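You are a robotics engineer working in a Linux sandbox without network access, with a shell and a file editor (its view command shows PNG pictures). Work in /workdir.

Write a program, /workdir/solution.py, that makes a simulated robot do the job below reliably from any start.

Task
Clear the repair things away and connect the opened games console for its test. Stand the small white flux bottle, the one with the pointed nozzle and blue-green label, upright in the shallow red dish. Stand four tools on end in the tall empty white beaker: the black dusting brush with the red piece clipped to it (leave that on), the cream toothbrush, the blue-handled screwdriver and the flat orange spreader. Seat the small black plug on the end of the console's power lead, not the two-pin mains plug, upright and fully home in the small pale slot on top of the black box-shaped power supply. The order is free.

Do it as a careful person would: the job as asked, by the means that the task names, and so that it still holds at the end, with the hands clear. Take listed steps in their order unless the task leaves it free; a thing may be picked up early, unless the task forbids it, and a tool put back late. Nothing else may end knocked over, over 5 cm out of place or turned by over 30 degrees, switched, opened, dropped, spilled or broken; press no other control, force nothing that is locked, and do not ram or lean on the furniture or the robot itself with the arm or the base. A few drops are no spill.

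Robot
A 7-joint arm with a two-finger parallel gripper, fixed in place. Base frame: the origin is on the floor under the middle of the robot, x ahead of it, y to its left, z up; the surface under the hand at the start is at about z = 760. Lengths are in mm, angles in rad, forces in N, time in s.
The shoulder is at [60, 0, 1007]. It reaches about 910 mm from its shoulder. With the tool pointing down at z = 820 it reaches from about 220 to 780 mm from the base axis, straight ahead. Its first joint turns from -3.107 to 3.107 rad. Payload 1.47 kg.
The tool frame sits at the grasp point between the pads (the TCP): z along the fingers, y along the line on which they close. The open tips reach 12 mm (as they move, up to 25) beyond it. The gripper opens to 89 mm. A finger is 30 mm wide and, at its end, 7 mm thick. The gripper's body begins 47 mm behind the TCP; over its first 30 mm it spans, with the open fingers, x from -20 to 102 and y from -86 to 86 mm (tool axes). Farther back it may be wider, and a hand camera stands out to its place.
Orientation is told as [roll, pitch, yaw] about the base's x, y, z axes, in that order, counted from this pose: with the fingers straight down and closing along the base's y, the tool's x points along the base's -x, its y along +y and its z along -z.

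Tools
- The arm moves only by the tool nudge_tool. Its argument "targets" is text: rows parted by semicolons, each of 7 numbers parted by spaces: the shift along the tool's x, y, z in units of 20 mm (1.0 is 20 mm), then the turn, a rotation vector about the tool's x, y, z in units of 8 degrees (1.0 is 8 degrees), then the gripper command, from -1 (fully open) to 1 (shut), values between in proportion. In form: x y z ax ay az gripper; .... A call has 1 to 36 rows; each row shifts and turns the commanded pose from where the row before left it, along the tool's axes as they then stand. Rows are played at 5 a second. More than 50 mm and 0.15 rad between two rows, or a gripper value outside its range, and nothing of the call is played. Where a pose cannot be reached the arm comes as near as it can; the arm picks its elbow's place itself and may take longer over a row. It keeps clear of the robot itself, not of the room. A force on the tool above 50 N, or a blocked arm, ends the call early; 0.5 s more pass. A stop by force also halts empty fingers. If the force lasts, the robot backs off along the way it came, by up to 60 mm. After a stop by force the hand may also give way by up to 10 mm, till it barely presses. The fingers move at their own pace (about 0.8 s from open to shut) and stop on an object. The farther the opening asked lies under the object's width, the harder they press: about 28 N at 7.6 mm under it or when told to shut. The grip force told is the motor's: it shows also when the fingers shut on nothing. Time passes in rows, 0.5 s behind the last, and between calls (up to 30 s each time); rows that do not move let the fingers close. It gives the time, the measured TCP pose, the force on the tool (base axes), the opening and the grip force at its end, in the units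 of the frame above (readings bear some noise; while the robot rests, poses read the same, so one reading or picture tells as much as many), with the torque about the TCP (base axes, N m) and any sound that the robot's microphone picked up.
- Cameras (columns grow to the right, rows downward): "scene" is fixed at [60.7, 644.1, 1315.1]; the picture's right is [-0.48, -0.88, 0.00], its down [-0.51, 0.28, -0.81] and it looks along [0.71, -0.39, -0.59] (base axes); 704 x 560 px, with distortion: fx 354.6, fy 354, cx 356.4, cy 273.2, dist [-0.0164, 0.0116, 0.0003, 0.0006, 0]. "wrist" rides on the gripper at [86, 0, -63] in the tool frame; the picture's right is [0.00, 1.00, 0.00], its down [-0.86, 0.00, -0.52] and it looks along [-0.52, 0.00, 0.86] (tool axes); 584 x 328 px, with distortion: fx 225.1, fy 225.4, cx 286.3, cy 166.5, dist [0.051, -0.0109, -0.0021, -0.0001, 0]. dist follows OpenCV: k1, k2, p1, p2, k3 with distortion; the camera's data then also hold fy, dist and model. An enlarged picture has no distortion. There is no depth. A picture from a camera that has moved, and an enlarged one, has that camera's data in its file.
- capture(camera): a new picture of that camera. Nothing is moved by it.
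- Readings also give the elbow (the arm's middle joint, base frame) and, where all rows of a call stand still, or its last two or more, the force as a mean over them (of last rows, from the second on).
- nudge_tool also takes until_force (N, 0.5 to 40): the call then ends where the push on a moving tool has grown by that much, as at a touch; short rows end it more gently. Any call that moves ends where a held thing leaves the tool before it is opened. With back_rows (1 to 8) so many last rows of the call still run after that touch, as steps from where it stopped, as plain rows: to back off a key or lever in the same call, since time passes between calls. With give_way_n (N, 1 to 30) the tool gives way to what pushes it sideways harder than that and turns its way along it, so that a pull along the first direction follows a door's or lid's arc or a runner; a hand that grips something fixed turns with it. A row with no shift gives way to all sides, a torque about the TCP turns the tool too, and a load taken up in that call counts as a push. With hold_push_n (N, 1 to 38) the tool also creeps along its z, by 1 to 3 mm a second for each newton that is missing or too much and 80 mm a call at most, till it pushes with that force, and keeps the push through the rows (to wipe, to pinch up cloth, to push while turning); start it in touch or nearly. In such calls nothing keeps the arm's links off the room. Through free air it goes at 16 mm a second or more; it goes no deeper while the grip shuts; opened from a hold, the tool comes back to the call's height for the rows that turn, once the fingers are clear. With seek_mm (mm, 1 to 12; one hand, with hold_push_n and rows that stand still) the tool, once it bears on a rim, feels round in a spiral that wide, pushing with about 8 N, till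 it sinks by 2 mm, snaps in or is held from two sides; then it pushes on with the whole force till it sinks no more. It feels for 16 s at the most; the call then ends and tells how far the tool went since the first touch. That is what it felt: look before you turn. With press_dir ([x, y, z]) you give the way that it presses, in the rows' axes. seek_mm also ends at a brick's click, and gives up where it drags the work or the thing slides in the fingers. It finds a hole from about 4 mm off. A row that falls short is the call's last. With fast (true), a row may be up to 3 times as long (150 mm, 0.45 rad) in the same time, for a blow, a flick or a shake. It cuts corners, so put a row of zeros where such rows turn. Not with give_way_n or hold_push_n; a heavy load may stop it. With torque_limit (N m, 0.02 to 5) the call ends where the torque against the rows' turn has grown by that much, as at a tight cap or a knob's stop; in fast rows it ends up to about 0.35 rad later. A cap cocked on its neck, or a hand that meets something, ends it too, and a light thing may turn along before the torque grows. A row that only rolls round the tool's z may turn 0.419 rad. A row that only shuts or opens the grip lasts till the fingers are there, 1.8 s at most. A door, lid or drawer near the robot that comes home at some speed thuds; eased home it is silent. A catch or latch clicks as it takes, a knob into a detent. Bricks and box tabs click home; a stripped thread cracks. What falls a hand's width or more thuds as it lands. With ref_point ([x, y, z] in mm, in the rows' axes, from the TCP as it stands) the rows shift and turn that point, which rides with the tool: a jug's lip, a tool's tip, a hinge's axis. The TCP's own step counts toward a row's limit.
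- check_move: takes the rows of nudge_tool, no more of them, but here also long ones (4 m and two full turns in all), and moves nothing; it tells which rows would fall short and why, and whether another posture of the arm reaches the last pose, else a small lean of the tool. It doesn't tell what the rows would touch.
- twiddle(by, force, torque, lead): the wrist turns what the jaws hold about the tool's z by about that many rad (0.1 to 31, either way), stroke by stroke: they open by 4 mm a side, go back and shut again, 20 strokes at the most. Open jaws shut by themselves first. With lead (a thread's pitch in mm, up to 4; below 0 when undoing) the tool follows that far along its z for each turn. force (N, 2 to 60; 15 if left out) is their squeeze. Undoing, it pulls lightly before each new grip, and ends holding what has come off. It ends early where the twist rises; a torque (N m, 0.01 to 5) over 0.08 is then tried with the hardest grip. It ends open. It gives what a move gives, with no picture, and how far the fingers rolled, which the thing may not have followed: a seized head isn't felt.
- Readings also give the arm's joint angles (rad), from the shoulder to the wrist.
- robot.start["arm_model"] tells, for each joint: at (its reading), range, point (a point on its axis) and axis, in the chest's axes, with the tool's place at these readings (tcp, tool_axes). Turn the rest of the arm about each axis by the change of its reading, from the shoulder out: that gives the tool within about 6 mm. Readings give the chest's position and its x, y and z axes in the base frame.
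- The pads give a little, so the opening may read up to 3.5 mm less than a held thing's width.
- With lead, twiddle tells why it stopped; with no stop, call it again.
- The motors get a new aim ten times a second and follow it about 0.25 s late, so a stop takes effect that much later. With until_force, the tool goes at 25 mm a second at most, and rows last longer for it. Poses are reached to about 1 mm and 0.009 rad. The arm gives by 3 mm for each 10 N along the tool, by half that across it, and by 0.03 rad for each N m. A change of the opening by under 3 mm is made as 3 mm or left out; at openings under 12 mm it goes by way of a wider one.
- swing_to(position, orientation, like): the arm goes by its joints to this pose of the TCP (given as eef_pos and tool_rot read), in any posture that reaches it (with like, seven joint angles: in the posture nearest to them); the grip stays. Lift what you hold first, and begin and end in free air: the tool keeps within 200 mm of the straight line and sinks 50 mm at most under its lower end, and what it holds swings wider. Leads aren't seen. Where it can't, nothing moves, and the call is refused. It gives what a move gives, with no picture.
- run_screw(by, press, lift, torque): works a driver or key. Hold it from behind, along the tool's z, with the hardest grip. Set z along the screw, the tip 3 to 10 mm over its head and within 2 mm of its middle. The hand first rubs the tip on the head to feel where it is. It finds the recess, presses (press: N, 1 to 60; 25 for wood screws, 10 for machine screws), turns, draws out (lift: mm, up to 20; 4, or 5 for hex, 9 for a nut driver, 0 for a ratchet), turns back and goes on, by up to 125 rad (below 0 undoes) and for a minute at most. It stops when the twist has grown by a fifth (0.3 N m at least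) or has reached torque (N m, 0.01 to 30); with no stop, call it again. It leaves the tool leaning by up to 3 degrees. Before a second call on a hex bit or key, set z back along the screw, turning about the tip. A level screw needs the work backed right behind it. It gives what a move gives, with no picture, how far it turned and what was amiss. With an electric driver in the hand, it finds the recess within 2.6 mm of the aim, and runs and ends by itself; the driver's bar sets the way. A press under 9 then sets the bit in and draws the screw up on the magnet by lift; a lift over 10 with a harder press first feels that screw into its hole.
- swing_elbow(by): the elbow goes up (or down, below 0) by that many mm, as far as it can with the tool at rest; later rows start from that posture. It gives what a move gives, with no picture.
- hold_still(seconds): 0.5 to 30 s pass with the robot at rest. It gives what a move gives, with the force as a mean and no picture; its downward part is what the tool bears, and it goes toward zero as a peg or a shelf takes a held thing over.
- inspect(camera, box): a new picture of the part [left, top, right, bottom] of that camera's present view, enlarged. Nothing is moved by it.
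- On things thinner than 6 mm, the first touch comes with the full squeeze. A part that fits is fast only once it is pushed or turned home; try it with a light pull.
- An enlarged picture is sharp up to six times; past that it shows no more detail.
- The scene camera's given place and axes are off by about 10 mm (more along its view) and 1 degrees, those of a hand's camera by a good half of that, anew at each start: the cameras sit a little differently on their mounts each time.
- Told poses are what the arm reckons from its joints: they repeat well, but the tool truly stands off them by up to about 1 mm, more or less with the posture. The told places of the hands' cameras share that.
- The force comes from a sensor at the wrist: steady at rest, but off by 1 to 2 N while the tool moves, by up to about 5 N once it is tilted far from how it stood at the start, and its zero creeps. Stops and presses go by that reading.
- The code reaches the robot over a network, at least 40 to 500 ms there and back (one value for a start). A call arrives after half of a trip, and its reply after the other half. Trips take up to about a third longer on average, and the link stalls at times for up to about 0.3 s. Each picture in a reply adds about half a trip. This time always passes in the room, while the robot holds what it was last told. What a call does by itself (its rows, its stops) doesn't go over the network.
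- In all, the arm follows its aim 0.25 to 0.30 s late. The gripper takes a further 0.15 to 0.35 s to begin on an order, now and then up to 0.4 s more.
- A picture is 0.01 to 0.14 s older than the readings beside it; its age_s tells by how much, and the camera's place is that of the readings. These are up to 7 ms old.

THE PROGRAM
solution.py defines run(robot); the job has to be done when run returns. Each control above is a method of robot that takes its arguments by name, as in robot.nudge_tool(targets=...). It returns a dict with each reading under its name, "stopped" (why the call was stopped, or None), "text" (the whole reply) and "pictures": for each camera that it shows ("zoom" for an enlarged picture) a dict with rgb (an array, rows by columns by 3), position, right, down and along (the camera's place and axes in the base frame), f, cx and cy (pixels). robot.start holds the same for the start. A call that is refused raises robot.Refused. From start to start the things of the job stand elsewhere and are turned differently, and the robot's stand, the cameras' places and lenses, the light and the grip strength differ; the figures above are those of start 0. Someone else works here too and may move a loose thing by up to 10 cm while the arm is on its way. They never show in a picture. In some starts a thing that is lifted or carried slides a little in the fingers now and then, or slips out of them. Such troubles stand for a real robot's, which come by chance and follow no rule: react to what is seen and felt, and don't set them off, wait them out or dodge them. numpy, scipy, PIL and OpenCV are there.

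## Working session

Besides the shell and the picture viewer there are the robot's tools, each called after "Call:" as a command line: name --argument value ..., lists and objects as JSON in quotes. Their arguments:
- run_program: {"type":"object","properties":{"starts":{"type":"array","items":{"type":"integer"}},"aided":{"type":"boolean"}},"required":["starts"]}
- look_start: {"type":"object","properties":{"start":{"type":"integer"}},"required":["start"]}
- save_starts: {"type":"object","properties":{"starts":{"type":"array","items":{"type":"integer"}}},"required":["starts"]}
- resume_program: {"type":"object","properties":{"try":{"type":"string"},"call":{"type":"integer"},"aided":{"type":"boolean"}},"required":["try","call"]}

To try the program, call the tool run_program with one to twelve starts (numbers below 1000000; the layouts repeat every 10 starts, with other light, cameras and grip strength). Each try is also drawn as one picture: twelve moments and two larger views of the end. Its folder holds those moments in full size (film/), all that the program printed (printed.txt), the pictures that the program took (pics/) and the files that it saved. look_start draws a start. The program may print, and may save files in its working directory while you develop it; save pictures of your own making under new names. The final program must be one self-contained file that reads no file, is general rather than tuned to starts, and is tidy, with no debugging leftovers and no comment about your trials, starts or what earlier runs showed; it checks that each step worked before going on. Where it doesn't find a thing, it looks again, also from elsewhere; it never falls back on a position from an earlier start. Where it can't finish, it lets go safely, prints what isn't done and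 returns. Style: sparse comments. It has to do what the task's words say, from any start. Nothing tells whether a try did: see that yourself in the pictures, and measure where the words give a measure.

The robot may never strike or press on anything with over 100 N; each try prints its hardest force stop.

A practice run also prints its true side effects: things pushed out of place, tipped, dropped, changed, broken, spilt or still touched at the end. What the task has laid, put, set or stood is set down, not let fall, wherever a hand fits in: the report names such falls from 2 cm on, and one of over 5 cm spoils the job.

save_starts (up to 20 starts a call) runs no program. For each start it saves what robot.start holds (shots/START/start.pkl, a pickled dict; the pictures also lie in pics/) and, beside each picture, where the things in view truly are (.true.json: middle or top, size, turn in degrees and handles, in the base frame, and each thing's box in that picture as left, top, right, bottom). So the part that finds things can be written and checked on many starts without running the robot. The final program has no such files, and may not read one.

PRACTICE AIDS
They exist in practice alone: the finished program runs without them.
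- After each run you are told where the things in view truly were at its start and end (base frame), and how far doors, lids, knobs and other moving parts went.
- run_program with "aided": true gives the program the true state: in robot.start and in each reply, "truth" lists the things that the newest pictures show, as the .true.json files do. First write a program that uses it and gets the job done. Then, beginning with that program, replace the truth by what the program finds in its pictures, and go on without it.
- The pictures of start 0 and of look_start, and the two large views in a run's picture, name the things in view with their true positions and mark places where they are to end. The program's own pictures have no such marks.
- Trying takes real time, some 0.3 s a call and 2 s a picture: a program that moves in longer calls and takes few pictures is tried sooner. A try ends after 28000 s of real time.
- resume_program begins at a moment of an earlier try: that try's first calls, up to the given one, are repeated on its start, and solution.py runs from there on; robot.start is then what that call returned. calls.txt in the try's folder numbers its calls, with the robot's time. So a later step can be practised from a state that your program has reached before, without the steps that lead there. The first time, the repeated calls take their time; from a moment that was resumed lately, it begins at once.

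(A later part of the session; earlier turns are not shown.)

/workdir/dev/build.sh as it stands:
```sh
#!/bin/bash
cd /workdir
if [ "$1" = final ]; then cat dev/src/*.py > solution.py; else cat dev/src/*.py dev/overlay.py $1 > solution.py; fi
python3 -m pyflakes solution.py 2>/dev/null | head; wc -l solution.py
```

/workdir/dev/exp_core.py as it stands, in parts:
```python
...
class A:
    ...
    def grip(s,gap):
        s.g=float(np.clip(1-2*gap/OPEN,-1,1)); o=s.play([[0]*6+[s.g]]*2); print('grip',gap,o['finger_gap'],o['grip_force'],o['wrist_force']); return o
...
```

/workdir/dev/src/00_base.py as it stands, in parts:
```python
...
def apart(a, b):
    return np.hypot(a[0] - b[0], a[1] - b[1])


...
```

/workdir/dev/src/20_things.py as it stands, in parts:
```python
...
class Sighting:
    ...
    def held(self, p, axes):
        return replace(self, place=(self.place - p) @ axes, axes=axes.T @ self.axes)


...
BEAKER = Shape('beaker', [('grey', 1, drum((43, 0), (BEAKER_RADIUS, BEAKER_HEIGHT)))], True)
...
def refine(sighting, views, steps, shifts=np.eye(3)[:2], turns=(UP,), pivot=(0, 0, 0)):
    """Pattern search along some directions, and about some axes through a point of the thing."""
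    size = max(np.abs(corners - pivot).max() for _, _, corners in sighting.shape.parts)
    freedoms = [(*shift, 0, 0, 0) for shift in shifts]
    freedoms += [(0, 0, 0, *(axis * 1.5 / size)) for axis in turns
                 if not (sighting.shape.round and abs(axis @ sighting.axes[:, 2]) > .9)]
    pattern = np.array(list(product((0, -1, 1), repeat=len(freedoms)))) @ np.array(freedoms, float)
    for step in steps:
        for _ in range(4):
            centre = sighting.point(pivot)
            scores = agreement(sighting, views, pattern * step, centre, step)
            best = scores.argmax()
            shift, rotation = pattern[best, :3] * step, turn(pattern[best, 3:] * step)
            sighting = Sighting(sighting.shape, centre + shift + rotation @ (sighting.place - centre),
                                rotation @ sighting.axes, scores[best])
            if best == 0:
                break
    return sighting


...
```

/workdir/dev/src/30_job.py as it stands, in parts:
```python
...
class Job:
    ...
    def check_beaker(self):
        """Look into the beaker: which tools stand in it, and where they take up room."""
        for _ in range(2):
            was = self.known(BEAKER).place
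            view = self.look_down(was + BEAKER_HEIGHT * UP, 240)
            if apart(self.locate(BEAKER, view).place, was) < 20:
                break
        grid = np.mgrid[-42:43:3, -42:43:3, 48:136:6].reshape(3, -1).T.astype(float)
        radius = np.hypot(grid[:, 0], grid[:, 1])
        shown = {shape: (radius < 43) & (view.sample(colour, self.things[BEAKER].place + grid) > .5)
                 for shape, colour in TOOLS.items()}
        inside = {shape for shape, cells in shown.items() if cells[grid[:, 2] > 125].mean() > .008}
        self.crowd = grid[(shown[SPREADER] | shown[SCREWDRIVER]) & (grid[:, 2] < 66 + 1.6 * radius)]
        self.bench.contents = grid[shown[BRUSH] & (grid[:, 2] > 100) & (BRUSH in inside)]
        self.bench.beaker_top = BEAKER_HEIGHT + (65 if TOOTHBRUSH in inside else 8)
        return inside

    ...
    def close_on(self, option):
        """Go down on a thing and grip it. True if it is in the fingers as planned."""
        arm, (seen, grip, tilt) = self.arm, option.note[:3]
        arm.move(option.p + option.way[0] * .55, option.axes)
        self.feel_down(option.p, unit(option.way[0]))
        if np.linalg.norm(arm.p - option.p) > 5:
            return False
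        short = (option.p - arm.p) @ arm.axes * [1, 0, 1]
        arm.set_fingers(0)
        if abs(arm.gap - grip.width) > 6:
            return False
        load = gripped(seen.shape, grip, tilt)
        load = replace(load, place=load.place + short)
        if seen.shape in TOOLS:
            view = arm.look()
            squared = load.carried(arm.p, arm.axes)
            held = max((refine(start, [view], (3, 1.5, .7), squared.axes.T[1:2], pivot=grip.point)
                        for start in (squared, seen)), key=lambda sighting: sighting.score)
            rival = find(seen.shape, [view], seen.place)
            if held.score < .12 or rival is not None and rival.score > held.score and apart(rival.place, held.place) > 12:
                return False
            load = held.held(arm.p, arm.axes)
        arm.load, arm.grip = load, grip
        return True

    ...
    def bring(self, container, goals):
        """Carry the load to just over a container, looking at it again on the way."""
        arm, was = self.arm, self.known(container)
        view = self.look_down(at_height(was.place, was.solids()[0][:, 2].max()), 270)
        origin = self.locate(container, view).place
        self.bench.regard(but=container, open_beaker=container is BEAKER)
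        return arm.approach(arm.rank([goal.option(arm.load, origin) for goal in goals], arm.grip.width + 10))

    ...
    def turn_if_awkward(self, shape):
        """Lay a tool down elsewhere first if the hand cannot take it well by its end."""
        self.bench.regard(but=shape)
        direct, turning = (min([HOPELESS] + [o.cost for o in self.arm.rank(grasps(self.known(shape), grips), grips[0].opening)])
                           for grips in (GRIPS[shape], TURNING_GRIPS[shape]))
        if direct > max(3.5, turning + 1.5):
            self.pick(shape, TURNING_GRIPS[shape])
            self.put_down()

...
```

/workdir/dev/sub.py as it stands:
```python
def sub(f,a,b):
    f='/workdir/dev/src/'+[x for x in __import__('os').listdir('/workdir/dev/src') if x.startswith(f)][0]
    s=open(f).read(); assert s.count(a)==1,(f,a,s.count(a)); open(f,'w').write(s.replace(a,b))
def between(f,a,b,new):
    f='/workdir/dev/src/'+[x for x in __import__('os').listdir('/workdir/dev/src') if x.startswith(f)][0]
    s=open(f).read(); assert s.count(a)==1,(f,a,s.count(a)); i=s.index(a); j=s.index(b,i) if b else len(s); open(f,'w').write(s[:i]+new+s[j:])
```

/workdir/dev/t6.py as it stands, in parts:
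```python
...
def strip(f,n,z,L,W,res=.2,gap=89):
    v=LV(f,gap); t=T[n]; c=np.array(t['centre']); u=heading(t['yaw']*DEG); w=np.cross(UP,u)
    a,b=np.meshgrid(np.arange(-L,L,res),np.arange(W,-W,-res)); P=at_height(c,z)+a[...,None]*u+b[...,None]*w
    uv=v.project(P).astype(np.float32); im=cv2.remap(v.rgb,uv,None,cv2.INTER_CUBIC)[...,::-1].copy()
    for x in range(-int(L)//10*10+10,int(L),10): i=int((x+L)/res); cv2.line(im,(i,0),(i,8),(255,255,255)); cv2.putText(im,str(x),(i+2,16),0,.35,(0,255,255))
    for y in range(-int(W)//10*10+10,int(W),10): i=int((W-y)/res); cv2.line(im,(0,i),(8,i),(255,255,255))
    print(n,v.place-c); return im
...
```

```bash
cd /workdir; python3 - <<'EOF'
exec(open('/workdir/dev/sub.py').read())
sub('30',"""            if held.score < .12 or rival is not None and rival.score > held.score and apart(rival.place, held.place) > 12:
                return False""","""            if rival is not None and rival.score > held.score and apart(rival.place, held.place) > 12:
                return False
            if grip.foot is not None and held.score < .3:
                return False""")
sub('30',"if direct > max(3.5, turning + 1.5):","if direct > max(5, turning + 1.5):")
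sub('30',"""        for _ in range(4):
            option = self.bring(BEAKER, goals)""","""        for _ in range(2):
            option = self.bring(BEAKER, goals)""")
EOF
cat > dev/sum.sh <<'EOF'
#!/bin/bash
# troubles and in-hand deviations
for d in /workdir/runs/$1*; do echo "== $(basename $d) $(grep -c '    #' $d/log.txt) calls $(grep -o ' t[0-9]* ' $d/log.txt | tail -1)"; python3 - $d <<'PY'
import re,sys
for l in open(sys.argv[1]+'/log.txt'):
    m=re.search(r'HAND (v\d+) (.*) true-est \(thing axes\) \[(.*)\] tilt true (\S+) est (\S+)',l)
    if m:
        d=[float(x) for x in m[3].split()]; dt=float(m[4])-float(m[5])
        if max(map(abs,d))>4.5 or abs(dt)>(8 if m[2]=='plug' else 3.5): print('   HAND',m[1],m[2],d,'tilt',m[4],m[5])
    elif re.search(r'TROUBLE|-> False|Traceback|Error|REFUSED|POSTURE|HEARD(?!.*(snap))|stopped by',l) : print('  ',re.sub(r'\(opt.*\) ->',' ->',l.strip())[:150])
PY
done
EOF
chmod +x dev/sum.sh; dev/build.sh; dev/sum.sh 017_start35
```

```text
1421 solution.py
== 017_start35 154 calls  t298 
   HAND v15 screwdriver [9.7, 0.8, 0.3] tilt 13 13
   HAND v16 screwdriver [9.8, 1.0, 0.1] tilt 85 85
   HAND v25 plug [-6.3, -0.4, -0.2] tilt 7 0
```

Call:
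run_program --starts '[40,41,42,43,44,45,46,47,48,49]' --aided true

```text
start 40: the program ran to its end; ended at 594 s after 346 calls; force stops 0; side effects: none; picture: runs/018_start40/film.png
truly, at the start (base frame, mm): flux bottle middle [560.0, 663.0, 803.0], turned -145.0 degrees; screw dish top [740.0, 110.0, 764.0], turned -90.0 degrees; dusting brush middle [868.0, 241.0, 769.0], turned -81.0 degrees; water beaker middle [460.0, 138.0, 825.0], turned -8.0 degrees; toothbrush middle [349.0, 53.0, 767.0], turned -104.0 degrees; torx screwdriver middle [401.0, 537.0, 767.0], turned -45.0 degrees; paste spreader middle [378.0, 388.0, 764.0], turned -8.0 degrees; console lead plug middle [738.0, 277.0, 771.0], turned -89.0 degrees; console power supply middle [610.0, 255.0, 784.0], turned 180.0 degrees; 12 V key middle [570.0, 258.0, 810.0], slid to -0.0 (shut 0.0, open 2.0); alcohol bottle cap middle [574.0, 472.0, 924.0], turned -89.0 degrees; soldering station power key middle [690.0, 28.0, 846.0], slid to -0.0 (shut 0.0, open 2.0); soldering iron lead middle [580.0, -6.0, 769.0]
truly, at the end (base frame, mm): flux bottle middle [740.0, 110.0, 807.0], turned 108.0 degrees; screw dish top [740.0, 110.0, 764.0], turned -90.0 degrees; dusting brush middle [465.0, 138.0, 826.0], turned -134.0 degrees; water beaker middle [460.0, 138.0, 825.0], turned -8.0 degrees; toothbrush middle [488.0, 146.0, 853.0], turned 64.0 degrees; torx screwdriver middle [452.0, 163.0, 829.0], turned -40.0 degrees; paste spreader middle [378.0, 388.0, 764.0], turned -8.0 degrees; console lead plug middle [671.0, 263.0, 818.0], turned -94.0 degrees; console power supply middle [610.0, 255.0, 784.0], turned -180.0 degrees; keycap puller middle [478.0, 149.0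, 854.0], turned -134.0 degrees; soldering station power key middle [690.0, 28.0, 846.0], slid to -0.0 (shut 0.0, open 2.0); 12 V key middle [570.0, 258.0, 810.0], slid to -0.0 (shut 0.0, open 2.0); soldering iron lead middle [580.0, -6.0, 769.0]; flux bottle nozzle cap middle [740.0, 110.0, 861.0], turned 108.0 degrees; practice board middle [655.0, 155.0, 770.0], turned -90.0 degrees; temperature dial middle [732.0, -24.0, 853.0], turned to -120.0 degrees (shut -120.0, open 120.0)
truly, parts that move: 12 V key slides from 0 (shut) to 2 (open) mm: -0 at the start, -0 to -0 on the way, -0 at the end; soldering station power key slides from 0 (shut) to 2 (open) mm: -0 at the start, -0 to -0 on the way, -0 at the end; resistor box lid turns from 0 (shut) to 105 (open) degrees: -0 at the start, -0 to -0 on the way, -0 at the end; cooling fan rotor turns from 0 (shut) to 360 (open) degrees: -0 at the start, -0.1 to -0 on the way, -0.1 at the end; temperature dial turns from -120 (shut) to 120 (open) degrees: -120 at the start, -120 to -120 on the way, -120 at the end; brass wool slides from 0 (shut) to 12 (open) mm: -0 at the start, -0 to -0 on the way, -0 at the end; near box latch turns from 0 (shut) to 90 (open) degrees: -0 at the start, -0 to -0 on the way, -0 at the end; fume extractor key slides from 0 (shut) to 2 (open) mm: -0 at the start, -0 to -0 on the way, -0 at the end
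Trouble: the fingers could not take the spreader.
Trouble: the fingers could not take the spreader.
Trouble: the fingers could not take the spreader.
Not done: spreader.

start 41: the program ran to its end; ended at 705 s after 472 calls; force stops 0; side effects: none; picture: runs/018_start41/film.png
truly, at the start (base frame, mm): flux bottle middle [543.0, 535.0, 803.0], turned -104.0 degrees; screw dish top [690.0, -90.0, 764.0], turned -90.0 degrees; dusting brush middle [818.0, 41.0, 769.0], turned -81.0 degrees; water beaker middle [402.0, -281.0, 825.0], turned 127.0 degrees; toothbrush middle [318.0, 20.0, 767.0], turned 154.0 degrees; torx screwdriver middle [447.0, 290.0, 767.0], turned -109.0 degrees; paste spreader middle [394.0, -136.0, 764.0], turned 18.0 degrees; console lead plug middle [688.0, 77.0, 771.0], turned -89.0 degrees; console power supply middle [560.0, 55.0, 784.0], turned 180.0 degrees; soldering iron lead middle [530.0, -206.0, 769.0]
truly, at the end (base frame, mm): flux bottle middle [688.0, -91.0, 807.0], turned 142.0 degrees; screw dish top [690.0, -90.0, 764.0], turned -90.0 degrees; dusting brush middle [405.0, -282.0, 826.0], turned 150.0 degrees; water beaker middle [402.0, -281.0, 825.0], turned 127.0 degrees; toothbrush middle [394.0, -257.0, 847.0], turned -24.0 degrees; torx screwdriver middle [377.0, -294.0, 829.0], turned 29.0 degrees; paste spreader middle [394.0, -136.0, 764.0], turned 18.0 degrees; console lead plug middle [629.0, 84.0, 816.0], turned -117.0 degrees; console power supply middle [560.0, 55.0, 784.0], turned -180.0 degrees; keycap puller middle [412.0, -299.0, 853.0], turned 150.0 degrees; soldering iron lead middle [530.0, -206.0, 769.0]; soldering iron middle [657.0, -315.0, 800.0], turned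 0.0 degrees; brass wool middle [620.0, -410.0, 782.0], slid to -0.0 (shut 0.0, open 12.0); soldering station power key middle [640.0, -172.0, 846.0], slid to -0.0 (shut 0.0, open 2.0); brass wool tip cleaner middle [620.0, -410.0, 774.0], turned -90.0 degrees; temperature dial middle [682.0, -224.0, 853.0], turned to -120.0 degrees (shut -120.0, open 120.0)
truly, parts that move: soldering station power key slides from 0 (shut) to 2 (open) mm: -0 at the start, -0 to -0 on the way, -0 at the end; temperature dial turns from -120 (shut) to 120 (open) degrees: -120 at the start, -120 to -120 on the way, -120 at the end; 12 V key slides from 0 (shut) to 2 (open) mm: -0 at the start, -0 to -0 on the way, -0 at the end; brass wool slides from 0 (shut) to 12 (open) mm: -0 at the start, -0 to -0 on the way, -0 at the end; cooling fan rotor turns from 0 (shut) to 360 (open) degrees: -0 at the start, -0.3 to -0 on the way, -0.3 at the end; resistor box lid turns from 0 (shut) to 105 (open) degrees: -0 at the start, -0 to -0 on the way, -0 at the end; near box latch turns from 0 (shut) to 90 (open) degrees: -0 at the start, -0 to -0 on the way, -0 at the end; far box latch turns from 0 (shut) to 90 (open) degrees: -0 at the start, -0 to -0 on the way, -0 at the end
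Trouble: the spreader is not where it was.
Trouble: the spreader is not where it was.
Trouble: the spreader was not found.
Trouble: the plug is not in its socket.
Trouble: there is no clear way for the hand.
Trouble: there is no clear way for the hand.
Trouble: the flux bottle does not come down on the floor of the dish.
Not done: spreader, plug.

start 42: the program ran to its end; ended at 411 s after 246 calls; force stops 0; side effects: none; picture: runs/018_start42/film.png
truly, at the start (base frame, mm): flux bottle middle [373.0, 487.0, 803.0], turned -122.0 degrees; screw dish top [740.0, 60.0, 764.0], turned -90.0 degrees; dusting brush middle [868.0, 191.0, 769.0], turned -81.0 degrees; water beaker middle [358.0, -92.0, 825.0], turned -53.0 degrees; toothbrush middle [410.0, 155.0, 767.0], turned -90.0 degrees; torx screwdriver middle [373.0, 607.0, 767.0], turned 110.0 degrees; paste spreader middle [301.0, 346.0, 764.0], turned -87.0 degrees; console lead plug middle [738.0, 227.0, 771.0], turned -89.0 degrees; console power supply middle [610.0, 205.0, 784.0], turned 180.0 degrees; flux bottle nozzle cap middle [373.0, 487.0, 857.0], turned -122.0 degrees
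truly, at the end (base frame, mm): flux bottle middle [740.0, 61.0, 807.0], turned -122.0 degrees; screw dish top [740.0, 60.0, 764.0], turned -90.0 degrees; dusting brush middle [357.0, -93.0, 829.0], turned -175.0 degrees; water beaker middle [358.0, -92.0, 825.0], turned -53.0 degrees; toothbrush middle [367.0, -128.0, 857.0], turned 107.0 degrees; torx screwdriver middle [342.0, -71.0, 829.0], turned -54.0 degrees; paste spreader middle [371.0, -72.0, 826.0], turned -122.0 degrees; console lead plug middle [672.0, 214.0, 818.0], turned -94.0 degrees; console power supply middle [611.0, 206.0, 784.0], turned -180.0 degrees; keycap puller middle [377.0, -96.0, 855.0], turned -175.0 degrees; soldering iron lead middle [580.0, -56.0, 769.0]; soldering station power key middle [690.0, -22.0, 846.0], slid to -0.0 (shut 0.0, open 2.0); 12 V key middle [571.0, 209.0, 810.0], slid to -0.0 (shut 0.0, open 2.0); temperature dial middle [732.0, -74.0, 853.0], turned to -120.0 degrees (shut -120.0, open 120.0); soldering iron middle [707.0, -165.0, 800.0], turned 0.0 degrees; practice board middle [655.0, 105.0, 770.0], turned -90.0 degrees
truly, parts that move: 12 V key slides from 0 (shut) to 2 (open) mm: -0 at the start, -0 to -0 on the way, -0 at the end; resistor box lid turns from 0 (shut) to 105 (open) degrees: -0 at the start, -0 to -0 on the way, -0 at the end; near box latch turns from 0 (shut) to 90 (open) degrees: -0 at the start, -0 to -0 on the way, -0 at the end; cooling fan rotor turns from 0 (shut) to 360 (open) degrees: -0 at the start, -0.1 to -0 on the way, -0.1 at the end; soldering station power key slides from 0 (shut) to 2 (open) mm: -0 at the start, -0 to -0 on the way, -0 at the end; temperature dial turns from -120 (shut) to 120 (open) degrees: -120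 at the start, -120 to -120 on the way, -120 at the end; brass wool slides from 0 (shut) to 12 (open) mm: -0 at the start, -0 to -0 on the way, -0 at the end
Trouble: the screwdriver slipped out of the fingers.
All done.

start 43: the program ran to its end; ended at 467 s after 302 calls; force stops 0; side effects: none; picture: runs/018_start43/film.png
truly, at the start (base frame, mm): flux bottle middle [442.0, 741.0, 803.0], turned -156.0 degrees; screw dish top [690.0, 110.0, 764.0], turned -90.0 degrees; dusting brush middle [818.0, 241.0, 769.0], turned -81.0 degrees; water beaker middle [364.0, -119.0, 825.0], turned -103.0 degrees; toothbrush middle [366.0, 493.0, 767.0], turned 37.0 degrees; torx screwdriver middle [406.0, 348.0, 767.0], turned -75.0 degrees; paste spreader middle [289.0, 133.0, 764.0], turned -111.0 degrees; console lead plug middle [688.0, 277.0, 771.0], turned -89.0 degrees; console power supply middle [560.0, 255.0, 784.0], turned 180.0 degrees; alcohol bottle cap middle [524.0, 472.0, 924.0], turned -89.0 degrees; isopropyl alcohol bottle middle [524.0, 472.0, 844.0], turned -89.0 degrees; 12 V key middle [520.0, 258.0, 810.0], slid to -0.0 (shut 0.0, open 2.0); console front cover middle [580.0, 451.0, 785.0], turned -90.0 degrees
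truly, at the end (base frame, mm): flux bottle middle [690.0, 109.0, 807.0], turned 99.0 degrees; screw dish top [690.0, 110.0, 764.0], turned -90.0 degrees; dusting brush middle [368.0, -119.0, 826.0], turned -174.0 degrees; water beaker middle [364.0, -119.0, 825.0], turned -103.0 degrees; toothbrush middle [372.0, -156.0, 857.0], turned 103.0 degrees; torx screwdriver middle [348.0, -97.0, 829.0], turned -55.0 degrees; paste spreader middle [379.0, -98.0, 826.0], turned -127.0 degrees; console lead plug middle [623.0, 287.0, 816.0], turned -119.0 degrees; console power supply middle [560.0, 255.0, 784.0], turned -180.0 degrees; keycap puller middle [384.0, -122.0, 854.0], turned -174.0 degrees; soldering iron lead middle [530.0, -6.0, 769.0]; soldering station power key middle [640.0, 28.0, 846.0], slid to -0.0 (shut 0.0, open 2.0); soldering iron middle [657.0, -115.0, 800.0], turned 0.0 degrees; temperature dial middle [682.0, -24.0, 853.0], turned to -120.0 degrees (shut -120.0, open 120.0); brass wool middle [620.0, -210.0, 782.0], slid to -0.0 (shut 0.0, open 12.0); soldering station middle [670.0, 0.0, 802.0], turned -90.0 degrees
truly, parts that move: 12 V key slides from 0 (shut) to 2 (open) mm: -0 at the start, -0 to -0 on the way, -0 at the end; cooling fan rotor turns from 0 (shut) to 360 (open) degrees: -0 at the start, -0.1 to -0 on the way, -0.1 at the end; resistor box lid turns from 0 (shut) to 105 (open) degrees: -0 at the start, -0 to -0 on the way, -0 at the end; soldering station power key slides from 0 (shut) to 2 (open) mm: -0 at the start, -0 to -0 on the way, -0 at the end; temperature dial turns from -120 (shut) to 120 (open) degrees: -120 at the start, -120 to -120 on the way, -120 at the end; fume extractor key slides from 0 (shut) to 2 (open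) mm: -0 at the start, -0 to -0 on the way, -0 at the end; brass wool slides from 0 (shut) to 12 (open) mm: -0 at the start, -0 to -0 on the way, -0 at the end; near box latch turns from 0 (shut) to 90 (open) degrees: -0 at the start, -0 to -0 on the way, -0 at the end
Trouble: the plug is not in its socket.
Trouble: there is no clear way for the hand.
Trouble: there is no clear way for the hand.
Not done: plug.

start 44: the program ran to its end; ended at 306 s after 193 calls; force stops 0; side effects: none; picture: runs/018_start44/film.png
truly, at the start (base frame, mm): flux bottle middle [505.0, 557.0, 803.0], turned 111.0 degrees; screw dish top [690.0, 110.0, 764.0], turned -90.0 degrees; dusting brush middle [818.0, 241.0, 769.0], turned -81.0 degrees; water beaker middle [371.0, 43.0, 825.0], turned 10.0 degrees; toothbrush middle [309.0, 340.0, 767.0], turned 162.0 degrees; torx screwdriver middle [420.0, 539.0, 767.0], turned -53.0 degrees; paste spreader middle [257.0, 131.0, 764.0], turned 79.0 degrees; console lead plug middle [688.0, 277.0, 771.0], turned -89.0 degrees; console power supply middle [560.0, 255.0, 784.0], turned 180.0 degrees; alcohol bottle cap middle [524.0, 472.0, 924.0], turned -89.0 degrees; flux bottle nozzle cap middle [505.0, 557.0, 857.0], turned 111.0 degrees
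truly, at the end (base frame, mm): flux bottle middle [690.0, 114.0, 807.0], turned 66.0 degrees; screw dish top [690.0, 110.0, 764.0], turned -90.0 degrees; dusting brush middle [370.0, 42.0, 829.0], turned -149.0 degrees; water beaker middle [371.0, 43.0, 825.0], turned 10.0 degrees; toothbrush middle [384.0, 15.0, 858.0], turned 104.0 degrees; torx screwdriver middle [374.0, 70.0, 829.0], turned -73.0 degrees; paste spreader middle [349.0, 53.0, 826.0], turned -28.0 degrees; console lead plug middle [621.0, 264.0, 818.0], turned -94.0 degrees; console power supply middle [561.0, 255.0, 784.0], turned -180.0 degrees; keycap puller middle [389.0, 48.0, 855.0], turned -149.0 degrees; soldering iron lead middle [530.0, -6.0, 769.0]; soldering station power key middle [640.0, 28.0, 846.0], slid to -0.0 (shut 0.0, open 2.0); temperature dial middle [682.0, -24.0, 853.0], turned to -120.0 degrees (shut -120.0, open 120.0); soldering iron middle [657.0, -115.0, 800.0], turned 0.0 degrees; soldering station middle [670.0, 0.0, 802.0], turned -90.0 degrees; 12 V key middle [521.0, 258.0, 810.0], slid to -0.0 (shut 0.0, open 2.0)
truly, parts that move: 12 V key slides from 0 (shut) to 2 (open) mm: -0 at the start, -0 to -0 on the way, -0 at the end; cooling fan rotor turns from 0 (shut) to 360 (open) degrees: -0 at the start, -0 to -0 on the way, -0 at the end; resistor box lid turns from 0 (shut) to 105 (open) degrees: -0 at the start, -0 to -0 on the way, -0 at the end; soldering station power key slides from 0 (shut) to 2 (open) mm: -0 at the start, -0 to -0 on the way, -0 at the end; temperature dial turns from -120 (shut) to 120 (open) degrees: -120 at the start, -120 to -120 on the way, -120 at the end; brass wool slides from 0 (shut) to 12 (open) mm: -0 at the start, -0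 to -0 on the way, -0 at the end
All done.

start 45: the program ran to its end; ended at 401 s after 278 calls; force stops 0; side effects: none; picture: runs/018_start45/film.png
truly, at the start (base frame, mm): flux bottle middle [425.0, 401.0, 803.0], turned 120.0 degrees; screw dish top [690.0, 160.0, 764.0], turned -90.0 degrees; dusting brush middle [818.0, 291.0, 769.0], turned -81.0 degrees; water beaker middle [329.0, -84.0, 825.0], turned 106.0 degrees; toothbrush middle [313.0, 612.0, 767.0], turned 141.0 degrees; torx screwdriver middle [381.0, 760.0, 767.0], turned 145.0 degrees; paste spreader middle [298.0, 420.0, 764.0], turned -122.0 degrees; console lead plug middle [688.0, 327.0, 771.0], turned -89.0 degrees; console power supply middle [560.0, 305.0, 784.0], turned 180.0 degrees; flux bottle nozzle cap middle [425.0, 401.0, 857.0], turned 120.0 degrees; 12 V key middle [520.0, 308.0, 810.0], slid to -0.0 (shut 0.0, open 2.0); soldering station power key middle [640.0, 78.0, 846.0], slid to -0.0 (shut 0.0, open 2.0); alcohol bottle cap middle [524.0, 522.0, 924.0], turned -88.0 degrees; soldering iron lead middle [530.0, 44.0, 769.0]
truly, at the end (base frame, mm): flux bottle middle [690.0, 159.0, 807.0], turned 140.0 degrees; screw dish top [690.0, 160.0, 764.0], turned -90.0 degrees; dusting brush middle [327.0, -84.0, 830.0], turned 180.0 degrees; water beaker middle [329.0, -84.0, 825.0], turned 106.0 degrees; toothbrush middle [328.0, -115.0, 858.0], turned 84.0 degrees; torx screwdriver middle [345.0, -59.0, 829.0], turned -139.0 degrees; paste spreader middle [318.0, -59.0, 826.0], turned -52.0 degrees; console lead plug middle [620.0, 313.0, 818.0], turned -92.0 degrees; console power supply middle [560.0, 305.0, 784.0], turned 180.0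 degrees; keycap puller middle [346.0, -89.0, 855.0], turned 180.0 degrees; soldering iron lead middle [531.0, 44.0, 769.0]; brass wool middle [620.0, -160.0, 782.0], slid to -0.0 (shut 0.0, open 12.0); brass wool tip cleaner middle [620.0, -160.0, 774.0], turned -90.0 degrees; soldering iron middle [657.0, -65.0, 800.0], turned 0.0 degrees; soldering station power key middle [640.0, 78.0, 846.0], slid to -0.0 (shut 0.0, open 2.0); soldering iron stand middle [650.0, -65.0, 783.0], turned -90.0 degrees
truly, parts that move: 12 V key slides from 0 (shut) to 2 (open) mm: -0 at the start, -0 to -0 on the way, -0 at the end; soldering station power key slides from 0 (shut) to 2 (open) mm: -0 at the start, -0 to -0 on the way, -0 at the end; cooling fan rotor turns from 0 (shut) to 360 (open) degrees: -0 at the start, -0.3 to -0 on the way, -0.3 at the end; temperature dial turns from -120 (shut) to 120 (open) degrees: -120 at the start, -120 to -120 on the way, -120 at the end; fume extractor key slides from 0 (shut) to 2 (open) mm: -0 at the start, -0 to -0 on the way, -0 at the end; extractor rotor turns from 0 (shut) to 360 (open) degrees: -0.3 at the start, -0.3 to -0.3 on the way, -0.3 at the end; brass wool slides from 0 (shut) to 12 (open) mm: -0 at the start, -0 to -0 on the way, -0 at the end; resistor box lid turns from 0 (shut) to 105 (open) degrees: -0 at the start, -0 to -0 on the way, -0 at the end
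Trouble: the brush does not go down into the beaker.
All done.

start 46: the program ran to its end; ended at 306 s after 196 calls; force stops 0; side effects: none; picture: runs/018_start46/film.png
truly, at the start (base frame, mm): flux bottle middle [375.0, 545.0, 803.0], turned 111.0 degrees; screw dish top [690.0, 160.0, 764.0], turned -90.0 degrees; dusting brush middle [818.0, 291.0, 769.0], turned -81.0 degrees; water beaker middle [390.0, -61.0, 825.0], turned 47.0 degrees; toothbrush middle [285.0, 356.0, 767.0], turned 155.0 degrees; torx screwdriver middle [335.0, 715.0, 767.0], turned 142.0 degrees; paste spreader middle [411.0, 202.0, 764.0], turned 79.0 degrees; console lead plug middle [688.0, 327.0, 771.0], turned -89.0 degrees; console power supply middle [560.0, 305.0, 784.0], turned 180.0 degrees; 12 V key middle [520.0, 308.0, 810.0], slid to -0.0 (shut 0.0, open 2.0)
truly, at the end (base frame, mm): flux bottle middle [690.0, 160.0, 807.0], turned 49.0 degrees; screw dish top [690.0, 160.0, 764.0], turned -90.0 degrees; dusting brush middle [394.0, -62.0, 826.0], turned -150.0 degrees; water beaker middle [390.0, -61.0, 825.0], turned 47.0 degrees; toothbrush middle [388.0, -92.0, 858.0], turned 85.0 degrees; torx screwdriver middle [398.0, -35.0, 829.0], turned -112.0 degrees; paste spreader middle [371.0, -44.0, 826.0], turned -43.0 degrees; console lead plug middle [621.0, 314.0, 818.0], turned -94.0 degrees; console power supply middle [560.0, 305.0, 784.0], turned -180.0 degrees; keycap puller middle [410.0, -61.0, 854.0], turned -150.0 degrees; soldering iron lead middle [530.0, 44.0, 769.0]; brass wool middle [620.0, -160.0, 782.0], slid to -0.0 (shut 0.0, open 12.0); soldering iron middle [657.0, -65.0, 800.0], turned 0.0 degrees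; brass wool tip cleaner middle [620.0, -160.0, 774.0], turned -90.0 degrees; soldering station power key middle [640.0, 78.0, 846.0], slid to -0.0 (shut 0.0, open 2.0); temperature dial middle [682.0, 26.0, 853.0], turned to -120.0 degrees (shut -120.0, open 120.0)
truly, parts that move: 12 V key slides from 0 (shut) to 2 (open) mm: -0 at the start, -0 to -0 on the way, -0 at the end; cooling fan rotor turns from 0 (shut) to 360 (open) degrees: -0 at the start, -0 to -0 on the way, -0 at the end; soldering station power key slides from 0 (shut) to 2 (open) mm: -0 at the start, -0 to -0 on the way, -0 at the end; temperature dial turns from -120 (shut) to 120 (open) degrees: -120 at the start, -120 to -120 on the way, -120 at the end; fume extractor key slides from 0 (shut) to 2 (open) mm: -0 at the start, -0 to -0 on the way, -0 at the end; extractor rotor turns from 0 (shut) to 360 (open) degrees: -0.3 at the start, -0.3 to -0.3 on the way, -0.3 at the end; brass wool slides from 0 (shut) to 12 (open) mm: -0 at the start, -0 to -0 on the way, -0 at the end; resistor box lid turns from 0 (shut) to 105 (open) degrees: -0 at the start, -0 to -0 on the way, -0 at the end
All done.

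start 47: the program ran to its end; ended at 497 s after 261 calls; force stops 0; side effects: none; picture: runs/018_start47/film.png
truly, at the start (base frame, mm): flux bottle middle [420.0, 344.0, 803.0], turned -152.0 degrees; screw dish top [690.0, 60.0, 764.0], turned -90.0 degrees; dusting brush middle [818.0, 191.0, 769.0], turned -81.0 degrees; water beaker middle [394.0, -167.0, 825.0], turned 83.0 degrees; toothbrush middle [339.0, 367.0, 767.0], turned 105.0 degrees; torx screwdriver middle [368.0, 596.0, 767.0], turned -123.0 degrees; paste spreader middle [400.0, 185.0, 764.0], turned -92.0 degrees; console lead plug middle [688.0, 227.0, 771.0], turned -89.0 degrees; console power supply middle [560.0, 205.0, 784.0], turned 180.0 degrees; flux bottle nozzle cap middle [420.0, 344.0, 857.0], turned -152.0 degrees; 12 V key middle [520.0, 208.0, 810.0], slid to -0.0 (shut 0.0, open 2.0); alcohol bottle cap middle [524.0, 422.0, 924.0], turned -88.0 degrees
truly, at the end (base frame, mm): flux bottle middle [691.0, 61.0, 807.0], turned 177.0 degrees; screw dish top [690.0, 60.0, 764.0], turned -90.0 degrees; dusting brush middle [396.0, -163.0, 826.0], turned -56.0 degrees; water beaker middle [394.0, -167.0, 825.0], turned 83.0 degrees; toothbrush middle [400.0, -140.0, 848.0], turned -51.0 degrees; torx screwdriver middle [366.0, -178.0, 829.0], turned 56.0 degrees; paste spreader middle [391.0, -194.0, 826.0], turned -100.0 degrees; console lead plug middle [621.0, 214.0, 818.0], turned -94.0 degrees; console power supply middle [560.0, 206.0, 784.0], turned -180.0 degrees; keycap puller middle [393.0, -147.0, 854.0], turned -56.0 degrees; soldering iron middle [657.0, -165.0, 800.0], turned 0.0 degrees; soldering iron lead middle [530.0, -56.0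, 769.0]; brass wool middle [620.0, -260.0, 782.0], slid to -0.0 (shut 0.0, open 12.0); brass wool tip cleaner middle [620.0, -260.0, 774.0], turned -90.0 degrees; soldering station power key middle [640.0, -22.0, 846.0], slid to -0.0 (shut 0.0, open 2.0); temperature dial middle [682.0, -74.0, 853.0], turned to -120.0 degrees (shut -120.0, open 120.0)
truly, parts that move: 12 V key slides from 0 (shut) to 2 (open) mm: -0 at the start, -0 to -0 on the way, -0 at the end; cooling fan rotor turns from 0 (shut) to 360 (open) degrees: -0 at the start, -0 to -0 on the way, 0 at the end; resistor box lid turns from 0 (shut) to 105 (open) degrees: -0 at the start, -0 to -0 on the way, -0 at the end; near box latch turns from 0 (shut) to 90 (open) degrees: -0 at the start, -0 to -0 on the way, -0 at the end; soldering station power key slides from 0 (shut) to 2 (open) mm: -0 at the start, -0 to -0 on the way, -0 at the end; temperature dial turns from -120 (shut) to 120 (open) degrees: -120 at the start, -120 to -120 on the way, -120 at the end; brass wool slides from 0 (shut) to 12 (open) mm: -0 at the start, -0 to -0 on the way, -0 at the end
Trouble: the screwdriver slipped out of the fingers.
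All done.

start 48: the program ran to its end; ended at 476 s after 274 calls; force stops 0; side effects: none; picture: runs/018_start48/film.png
truly, at the start (base frame, mm): flux bottle middle [394.0, 472.0, 803.0], turned -59.0 degrees; screw dish top [690.0, 110.0, 764.0], turned -90.0 degrees; dusting brush middle [818.0, 241.0, 769.0], turned -81.0 degrees; water beaker middle [298.0, -4.0, 825.0], turned -169.0 degrees; toothbrush middle [286.0, 418.0, 767.0], turned 110.0 degrees; torx screwdriver middle [443.0, 699.0, 767.0], turned 49.0 degrees; paste spreader middle [331.0, 239.0, 764.0], turned -146.0 degrees; console lead plug middle [688.0, 277.0, 771.0], turned -89.0 degrees; console power supply middle [560.0, 255.0, 784.0], turned 180.0 degrees; soldering station power key middle [640.0, 28.0, 846.0], slid to -0.0 (shut 0.0, open 2.0); soldering iron lead middle [530.0, -6.0, 769.0]; temperature dial middle [682.0, -24.0, 853.0], turned to -120.0 degrees (shut -120.0, open 120.0); 12 V key middle [520.0, 258.0, 810.0], slid to -0.0 (shut 0.0, open 2.0); soldering station middle [670.0, 0.0, 802.0], turned -90.0 degrees; soldering iron middle [657.0, -115.0, 800.0], turned 0.0 degrees
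truly, at the end (base frame, mm): flux bottle middle [690.0, 111.0, 807.0], turned -89.0 degrees; screw dish top [690.0, 110.0, 764.0], turned -90.0 degrees; water beaker middle [298.0, -4.0, 825.0], turned -169.0 degrees; toothbrush middle [325.0, 2.0, 850.0], turned -114.0 degrees; console lead plug middle [621.0, 264.0, 818.0], turned -94.0 degrees; console power supply middle [560.0, 255.0, 784.0], turned -180.0 degrees; alcohol bottle cap middle [524.0, 472.0, 924.0], turned -89.0 degrees; 12 V key middle [520.0, 258.0, 810.0], slid to -0.0 (shut 0.0, open 2.0); isopropyl alcohol bottle middle [524.0, 472.0, 844.0], turned -89.0 degrees; console front cover middle [576.0, 451.0, 785.0], turned -92.0 degrees
truly, parts that move: soldering station power key slides from 0 (shut) to 2 (open) mm: -0 at the start, -0 to -0 on the way, -0 at the end; temperature dial turns from -120 (shut) to 120 (open) degrees: -120 at the start, -120 to -120 on the way, -120 at the end; 12 V key slides from 0 (shut) to 2 (open) mm: -0 at the start, -0 to -0 on the way, -0 at the end; cooling fan rotor turns from 0 (shut) to 360 (open) degrees: -0 at the start, -0.1 to -0 on the way, -0.1 at the end; resistor box lid turns from 0 (shut) to 105 (open) degrees: -0 at the start, -0 to -0 on the way, -0 at the end; fume extractor key slides from 0 (shut) to 2 (open) mm: -0 at the start, -0 to -0 on the way, -0 at the end; brass wool slides from 0 (shut) to 12 (open) mm: -0 at the start, -0 to -0 on the way, -0 at the end; near box latch turns from 0 (shut) to 90 (open) degrees: -0 at the start, -0 to -0 on the way, -0 at the end
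Trouble: the beaker is not where it was.
Trouble: the toothbrush was not found.
Trouble: the toothbrush was not found.
Not done: toothbrush.

start 49: the program ran to its end; ended at 658 s after 383 calls; force stops 0; side effects: none; picture: runs/018_start49/film.png
truly, at the start (base frame, mm): flux bottle middle [357.0, 640.0, 803.0], turned 113.0 degrees; screw dish top [690.0, 60.0, 764.0], turned -90.0 degrees; dusting brush middle [818.0, 191.0, 769.0], turned -81.0 degrees; water beaker middle [354.0, -125.0, 825.0], turned -86.0 degrees; toothbrush middle [268.0, 211.0, 767.0], turned -122.0 degrees; torx screwdriver middle [419.0, 496.0, 767.0], turned 132.0 degrees; paste spreader middle [308.0, 372.0, 764.0], turned 79.0 degrees; console lead plug middle [688.0, 227.0, 771.0], turned -89.0 degrees; console power supply middle [560.0, 205.0, 784.0], turned 180.0 degrees; soldering station power key middle [640.0, -22.0, 846.0], slid to -0.0 (shut 0.0, open 2.0); soldering iron lead middle [530.0, -56.0, 769.0]; temperature dial middle [682.0, -74.0, 853.0], turned to -120.0 degrees (shut -120.0, open 120.0); 12 V key middle [520.0, 208.0, 810.0], slid to -0.0 (shut 0.0, open 2.0)
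truly, at the end (base frame, mm): flux bottle middle [689.0, 59.0, 807.0], turned -19.0 degrees; screw dish top [690.0, 60.0, 764.0], turned -90.0 degrees; dusting brush middle [353.0, -126.0, 829.0], turned -108.0 degrees; water beaker middle [354.0, -125.0, 825.0], turned -86.0 degrees; toothbrush middle [366.0, -150.0, 848.0], turned 66.0 degrees; torx screwdriver middle [325.0, -123.0, 829.0], turned -34.0 degrees; paste spreader middle [353.0, -151.0, 826.0], turned 76.0 degrees; console lead plug middle [621.0, 214.0, 818.0], turned -94.0 degrees; console power supply middle [560.0, 205.0, 784.0], turned -180.0 degrees; keycap puller middle [362.0, -108.0, 854.0], turned -108.0 degrees; soldering iron lead middle [530.0, -56.0, 769.0]; soldering station power key middle [640.0, -22.0, 846.0], slid to -0.0 (shut 0.0, open 2.0); temperature dial middle [682.0, -74.0, 853.0], turned to -120.0 degrees (shut -120.0, open 120.0); soldering iron middle [657.0, -165.0, 800.0], turned 0.0 degrees; soldering station middle [670.0, -50.0, 802.0], turned -90.0 degrees; flux bottle nozzle cap middle [689.0, 59.0, 861.0], turned -19.0 degrees
truly, parts that move: soldering station power key slides from 0 (shut) to 2 (open) mm: -0 at the start, -0 to -0 on the way, -0 at the end; temperature dial turns from -120 (shut) to 120 (open) degrees: -120 at the start, -120 to -120 on the way, -120 at the end; 12 V key slides from 0 (shut) to 2 (open) mm: -0 at the start, -0 to -0 on the way, -0 at the end; brass wool slides from 0 (shut) to 12 (open) mm: -0 at the start, -0 to -0 on the way, -0 at the end; cooling fan rotor turns from 0 (shut) to 360 (open) degrees: -0 at the start, -0 to -0 on the way, 0 at the end; resistor box lid turns from 0 (shut) to 105 (open) degrees: -0 at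 the start, -0 to -0 on the way, -0 at the end; near box latch turns from 0 (shut) to 90 (open) degrees: -0 at the start, -0 to -0 on the way, -0 at the end; fume extractor key slides from 0 (shut) to 2 (open) mm: -0 at the start, -0 to -0 on the way, -0 at the end
Trouble: the spreader slipped out of the fingers.
Trouble: the fingers could not take the screwdriver.
Trouble: the flux bottle was not found.
All done.
```

```bash
cd /workdir; dev/sum.sh 018 | uniq -c | cut -c5-
```

```text
  1 == 018_start40 251 calls  t593 
  1    pick TROUBLE the fingers could not take the spreader
  1    stand_tool TROUBLE the fingers could not take the spreader
  1    pick TROUBLE the fingers could not take the spreader
  1    stand_tool TROUBLE the fingers could not take the spreader
  1    pick TROUBLE the fingers could not take the spreader
  1    stand_tool TROUBLE the fingers could not take the spreader
  1    HAND v59 plug [-1.0, -0.7, -6.5] tilt 7 0
  1 == 018_start41 350 calls  t704 
  1    #30 swing_to REFUSED it found no way there; nothing moved
  1    #31 swing_to REFUSED it found no way there; nothing moved
  1    #32 swing_to REFUSED it found no way there; nothing moved
  1    pick TROUBLE the spreader is not where it was
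  1    stand_tool TROUBLE the spreader is not where it was
  1    #82 swing_to REFUSED it found no way there; nothing moved
  1    #83 swing_to REFUSED it found no way there; nothing moved
  1    #84 swing_to REFUSED it found no way there; nothing moved
  1    pick TROUBLE the spreader is not where it was
  1    stand_tool TROUBLE the spreader is not where it was
  1    stand_tool TROUBLE the spreader was not found
  1    HAND v49 brush [-0.6, 5.3, -2.5] tilt 7 5
  1    HAND v50 brush [1.0, 1.8, -6.6] tilt 89 84
  1    HAND v54 plug [1.0, -0.0, -7.3] tilt 4 0
  1    push_plug([622.9  67.8 836.9]) -> False  [0.0s]
  1    HAND v55 plug [0.7, -1.2, -7.1] tilt 1 0
  1    push_plug([624.9  71.5 836.9]) -> False  [0.0s]
  1    HAND v56 plug [1.1, -0.8, -6.6] tilt 1 0
  1    push_plug([623.6  71.5 836.9]) -> False  [0.0s]
  1    HAND v57 plug [1.6, 0.1, -7.8] tilt 1 0
  1    #267 t394 nudge [624.4  69.2 939. ] F[-0.3 -0.1  0. ] gap 88.8 HEARD thud
  1    check_socket() -> False  [0.1s]
  1    seat_plug TROUBLE the plug is not in its socket
  1    pick TROUBLE there is no clear way for the hand
  1    seat_plug TROUBLE there is no clear way for the hand
  1    pick TROUBLE there is no clear way for the hand
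  1    seat_plug TROUBLE there is no clear way for the hand
  1    HAND v83 flux bottle [3.1, 0.1, -4.7] tilt 4 3
  1    HAND v84 flux bottle [3.4, -0.2, -9.5] tilt 6 3
  1    HAND v85 flux bottle [4.3, 0.2, -10.5] tilt 8 3
  1    stand_bottle TROUBLE the flux bottle does not come down on the floor of the dish
  1 == 018_start42 187 calls  t410 
  1    pick TROUBLE the screwdriver slipped out of the fingers
  1    stand_tool TROUBLE the screwdriver slipped out of the fingers
  1    HAND v26 screwdriver [1.7, 1.3, -0.3] tilt 62 20
  1    HAND v36 plug [-0.8, -0.0, -7.9] tilt 6 0
  1    #231 t386 swing [ 371.9 -162.3 1149.1] F[-1.1  1.5 -0.1] gap 10.0 POSTURE [-0.5  0.  -0.4  1.6  0.6  2.2  0.8] vs [-0.9  0.  -0.   1.6  0.6  2.2  0.9]
  1    #232 t387 swing [ 372.2 -162.2 1099.4] F[-1.4  1.3  0. ] gap 10.0 POSTURE [-0.5  0.  -0.4  1.8  0.6  2.   0.8] vs [-0.9  0.  -0.   1.8  0.6  2.   0.8]
  1 == 018_start43 228 calls  t467 
  1    HAND v25 plug [0.3, -0.4, -7.5] tilt 4 1
  1    push_plug([619.8 271.2 836.9]) -> False  [0.0s]
  1    HAND v26 plug [-0.2, -0.1, -7.2] tilt 1 0
  1    push_plug([623.6 272.3 836.9]) -> False  [0.0s]
  1    HAND v27 plug [0.3, -0.9, -6.3] tilt 1 0
  1    push_plug([622.7 273.  836.9]) -> False  [0.0s]
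  1    HAND v28 plug [-0.1, -0.5, -6.2] tilt 1 0
  1    #151 t231 nudge [622.7 270.8 936.2] F[-0.6  0.   0. ] gap 88.8 HEARD thud
  1    check_socket() -> False  [0.1s]
  1    seat_plug TROUBLE the plug is not in its socket
  1    pick TROUBLE there is no clear way for the hand
  1    seat_plug TROUBLE there is no clear way for the hand
  1    pick TROUBLE there is no clear way for the hand
  1    seat_plug TROUBLE there is no clear way for the hand
  1    #252 t396 swing [ 567.4   41.1 1093.9] F[-1.2  0.  -1.3] gap 32.7 POSTURE [ 0.2  0.  -0.4  1.8  0.6  1.3 -1.6] vs [-0.1  0.  -0.   1.8  0.6  1.3 -1.6]
  1 == 018_start44 148 calls  t306 
  1    #26 swing_to REFUSED it found no way there; nothing moved
  1    HAND v25 plug [-1.8, 0.4, -7.6] tilt 7 0
  1 == 018_start45 214 calls  t401 
  1    HAND v15 screwdriver [10.7, -4.8, -6.3] tilt 20 13
  1    HAND v16 screwdriver [11.2, -0.1, -5.4] tilt 86 84
  2    insert -> False  [0.0s]
  1    stand_tool TROUBLE the brush does not go down into the beaker
  1    HAND v33 brush [10.2, -0.7, -0.6] tilt 84 85
  1    insert -> False  [0.0s]
  1    HAND v34 brush [10.0, -1.2, -1.0] tilt 4 5
  1    HAND v35 brush [13.4, -1.5, -0.4] tilt 83 85
  1    HAND v39 plug [-4.9, -1.4, -6.7] tilt 4 0
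  1 == 018_start46 150 calls  t306 
  1    HAND v25 plug [-1.7, -1.2, -6.2] tilt 6 0
  1 == 018_start47 199 calls  t496 
  1    pick TROUBLE the screwdriver slipped out of the fingers
  1    stand_tool TROUBLE the screwdriver slipped out of the fingers
  1    close_on -> False  [0.0s]
  1    HAND v28 screwdriver [1.5, 0.4, -4.8] tilt 63 20
  1    HAND v29 screwdriver [1.6, -0.9, -4.8] tilt 90 85
  1    HAND v38 plug [-0.1, -0.4, -7.7] tilt 5 1
  1 == 018_start48 204 calls  t475 
  1    #2 swing_to REFUSED it found no way there; nothing moved
  1    HAND v15 screwdriver [4.9, -3.2, -2.5] tilt 20 20
  1    HAND v16 screwdriver [5.6, -0.1, -2.7] tilt 85 85
  1    insert -> False  [0.0s]
  1    HAND v23 brush [7.9, 0.0, -2.6] tilt 83 84
  1    HAND v27 plug [1.4, -0.6, -7.7] tilt 7 1
  1    check_beaker TROUBLE the beaker is not where it was
  1    stand_tool TROUBLE the beaker is not where it was
  2    stand_tool TROUBLE the toothbrush was not found
  1 == 018_start49 289 calls  t657 
  1    pick TROUBLE the spreader slipped out of the fingers
  1    stand_tool TROUBLE the spreader slipped out of the fingers
  6    close_on -> False  [0.0s]
  1    pick TROUBLE the fingers could not take the screwdriver
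  1    stand_tool TROUBLE the fingers could not take the screwdriver
  1    close_on -> False  [0.0s]
  1    HAND v47 screwdriver [2.9, 1.3, -3.4] tilt 24 20
  1    HAND v57 plug [-0.1, -1.1, -6.9] tilt 5 0
  1    pick TROUBLE the flux bottle was not found
  1    stand_bottle TROUBLE the flux bottle was not found
  1    HAND v71 toothbrush [-2.4, 1.1, -5.9] tilt 23 20
  1    #368 t631 swing [ 425.7 -124.  1151.8] F[ 0.   0.2 -0.1] gap 10.1 POSTURE [-0.2 -0.  -0.3  1.5  0.1  1.9  1.6] vs [-0.4 -0.   0.   1.5  0.1  1.9  1.6]
  1    HAND v72 toothbrush [-2.6, 0.6, -11.3] tilt 97 90
```

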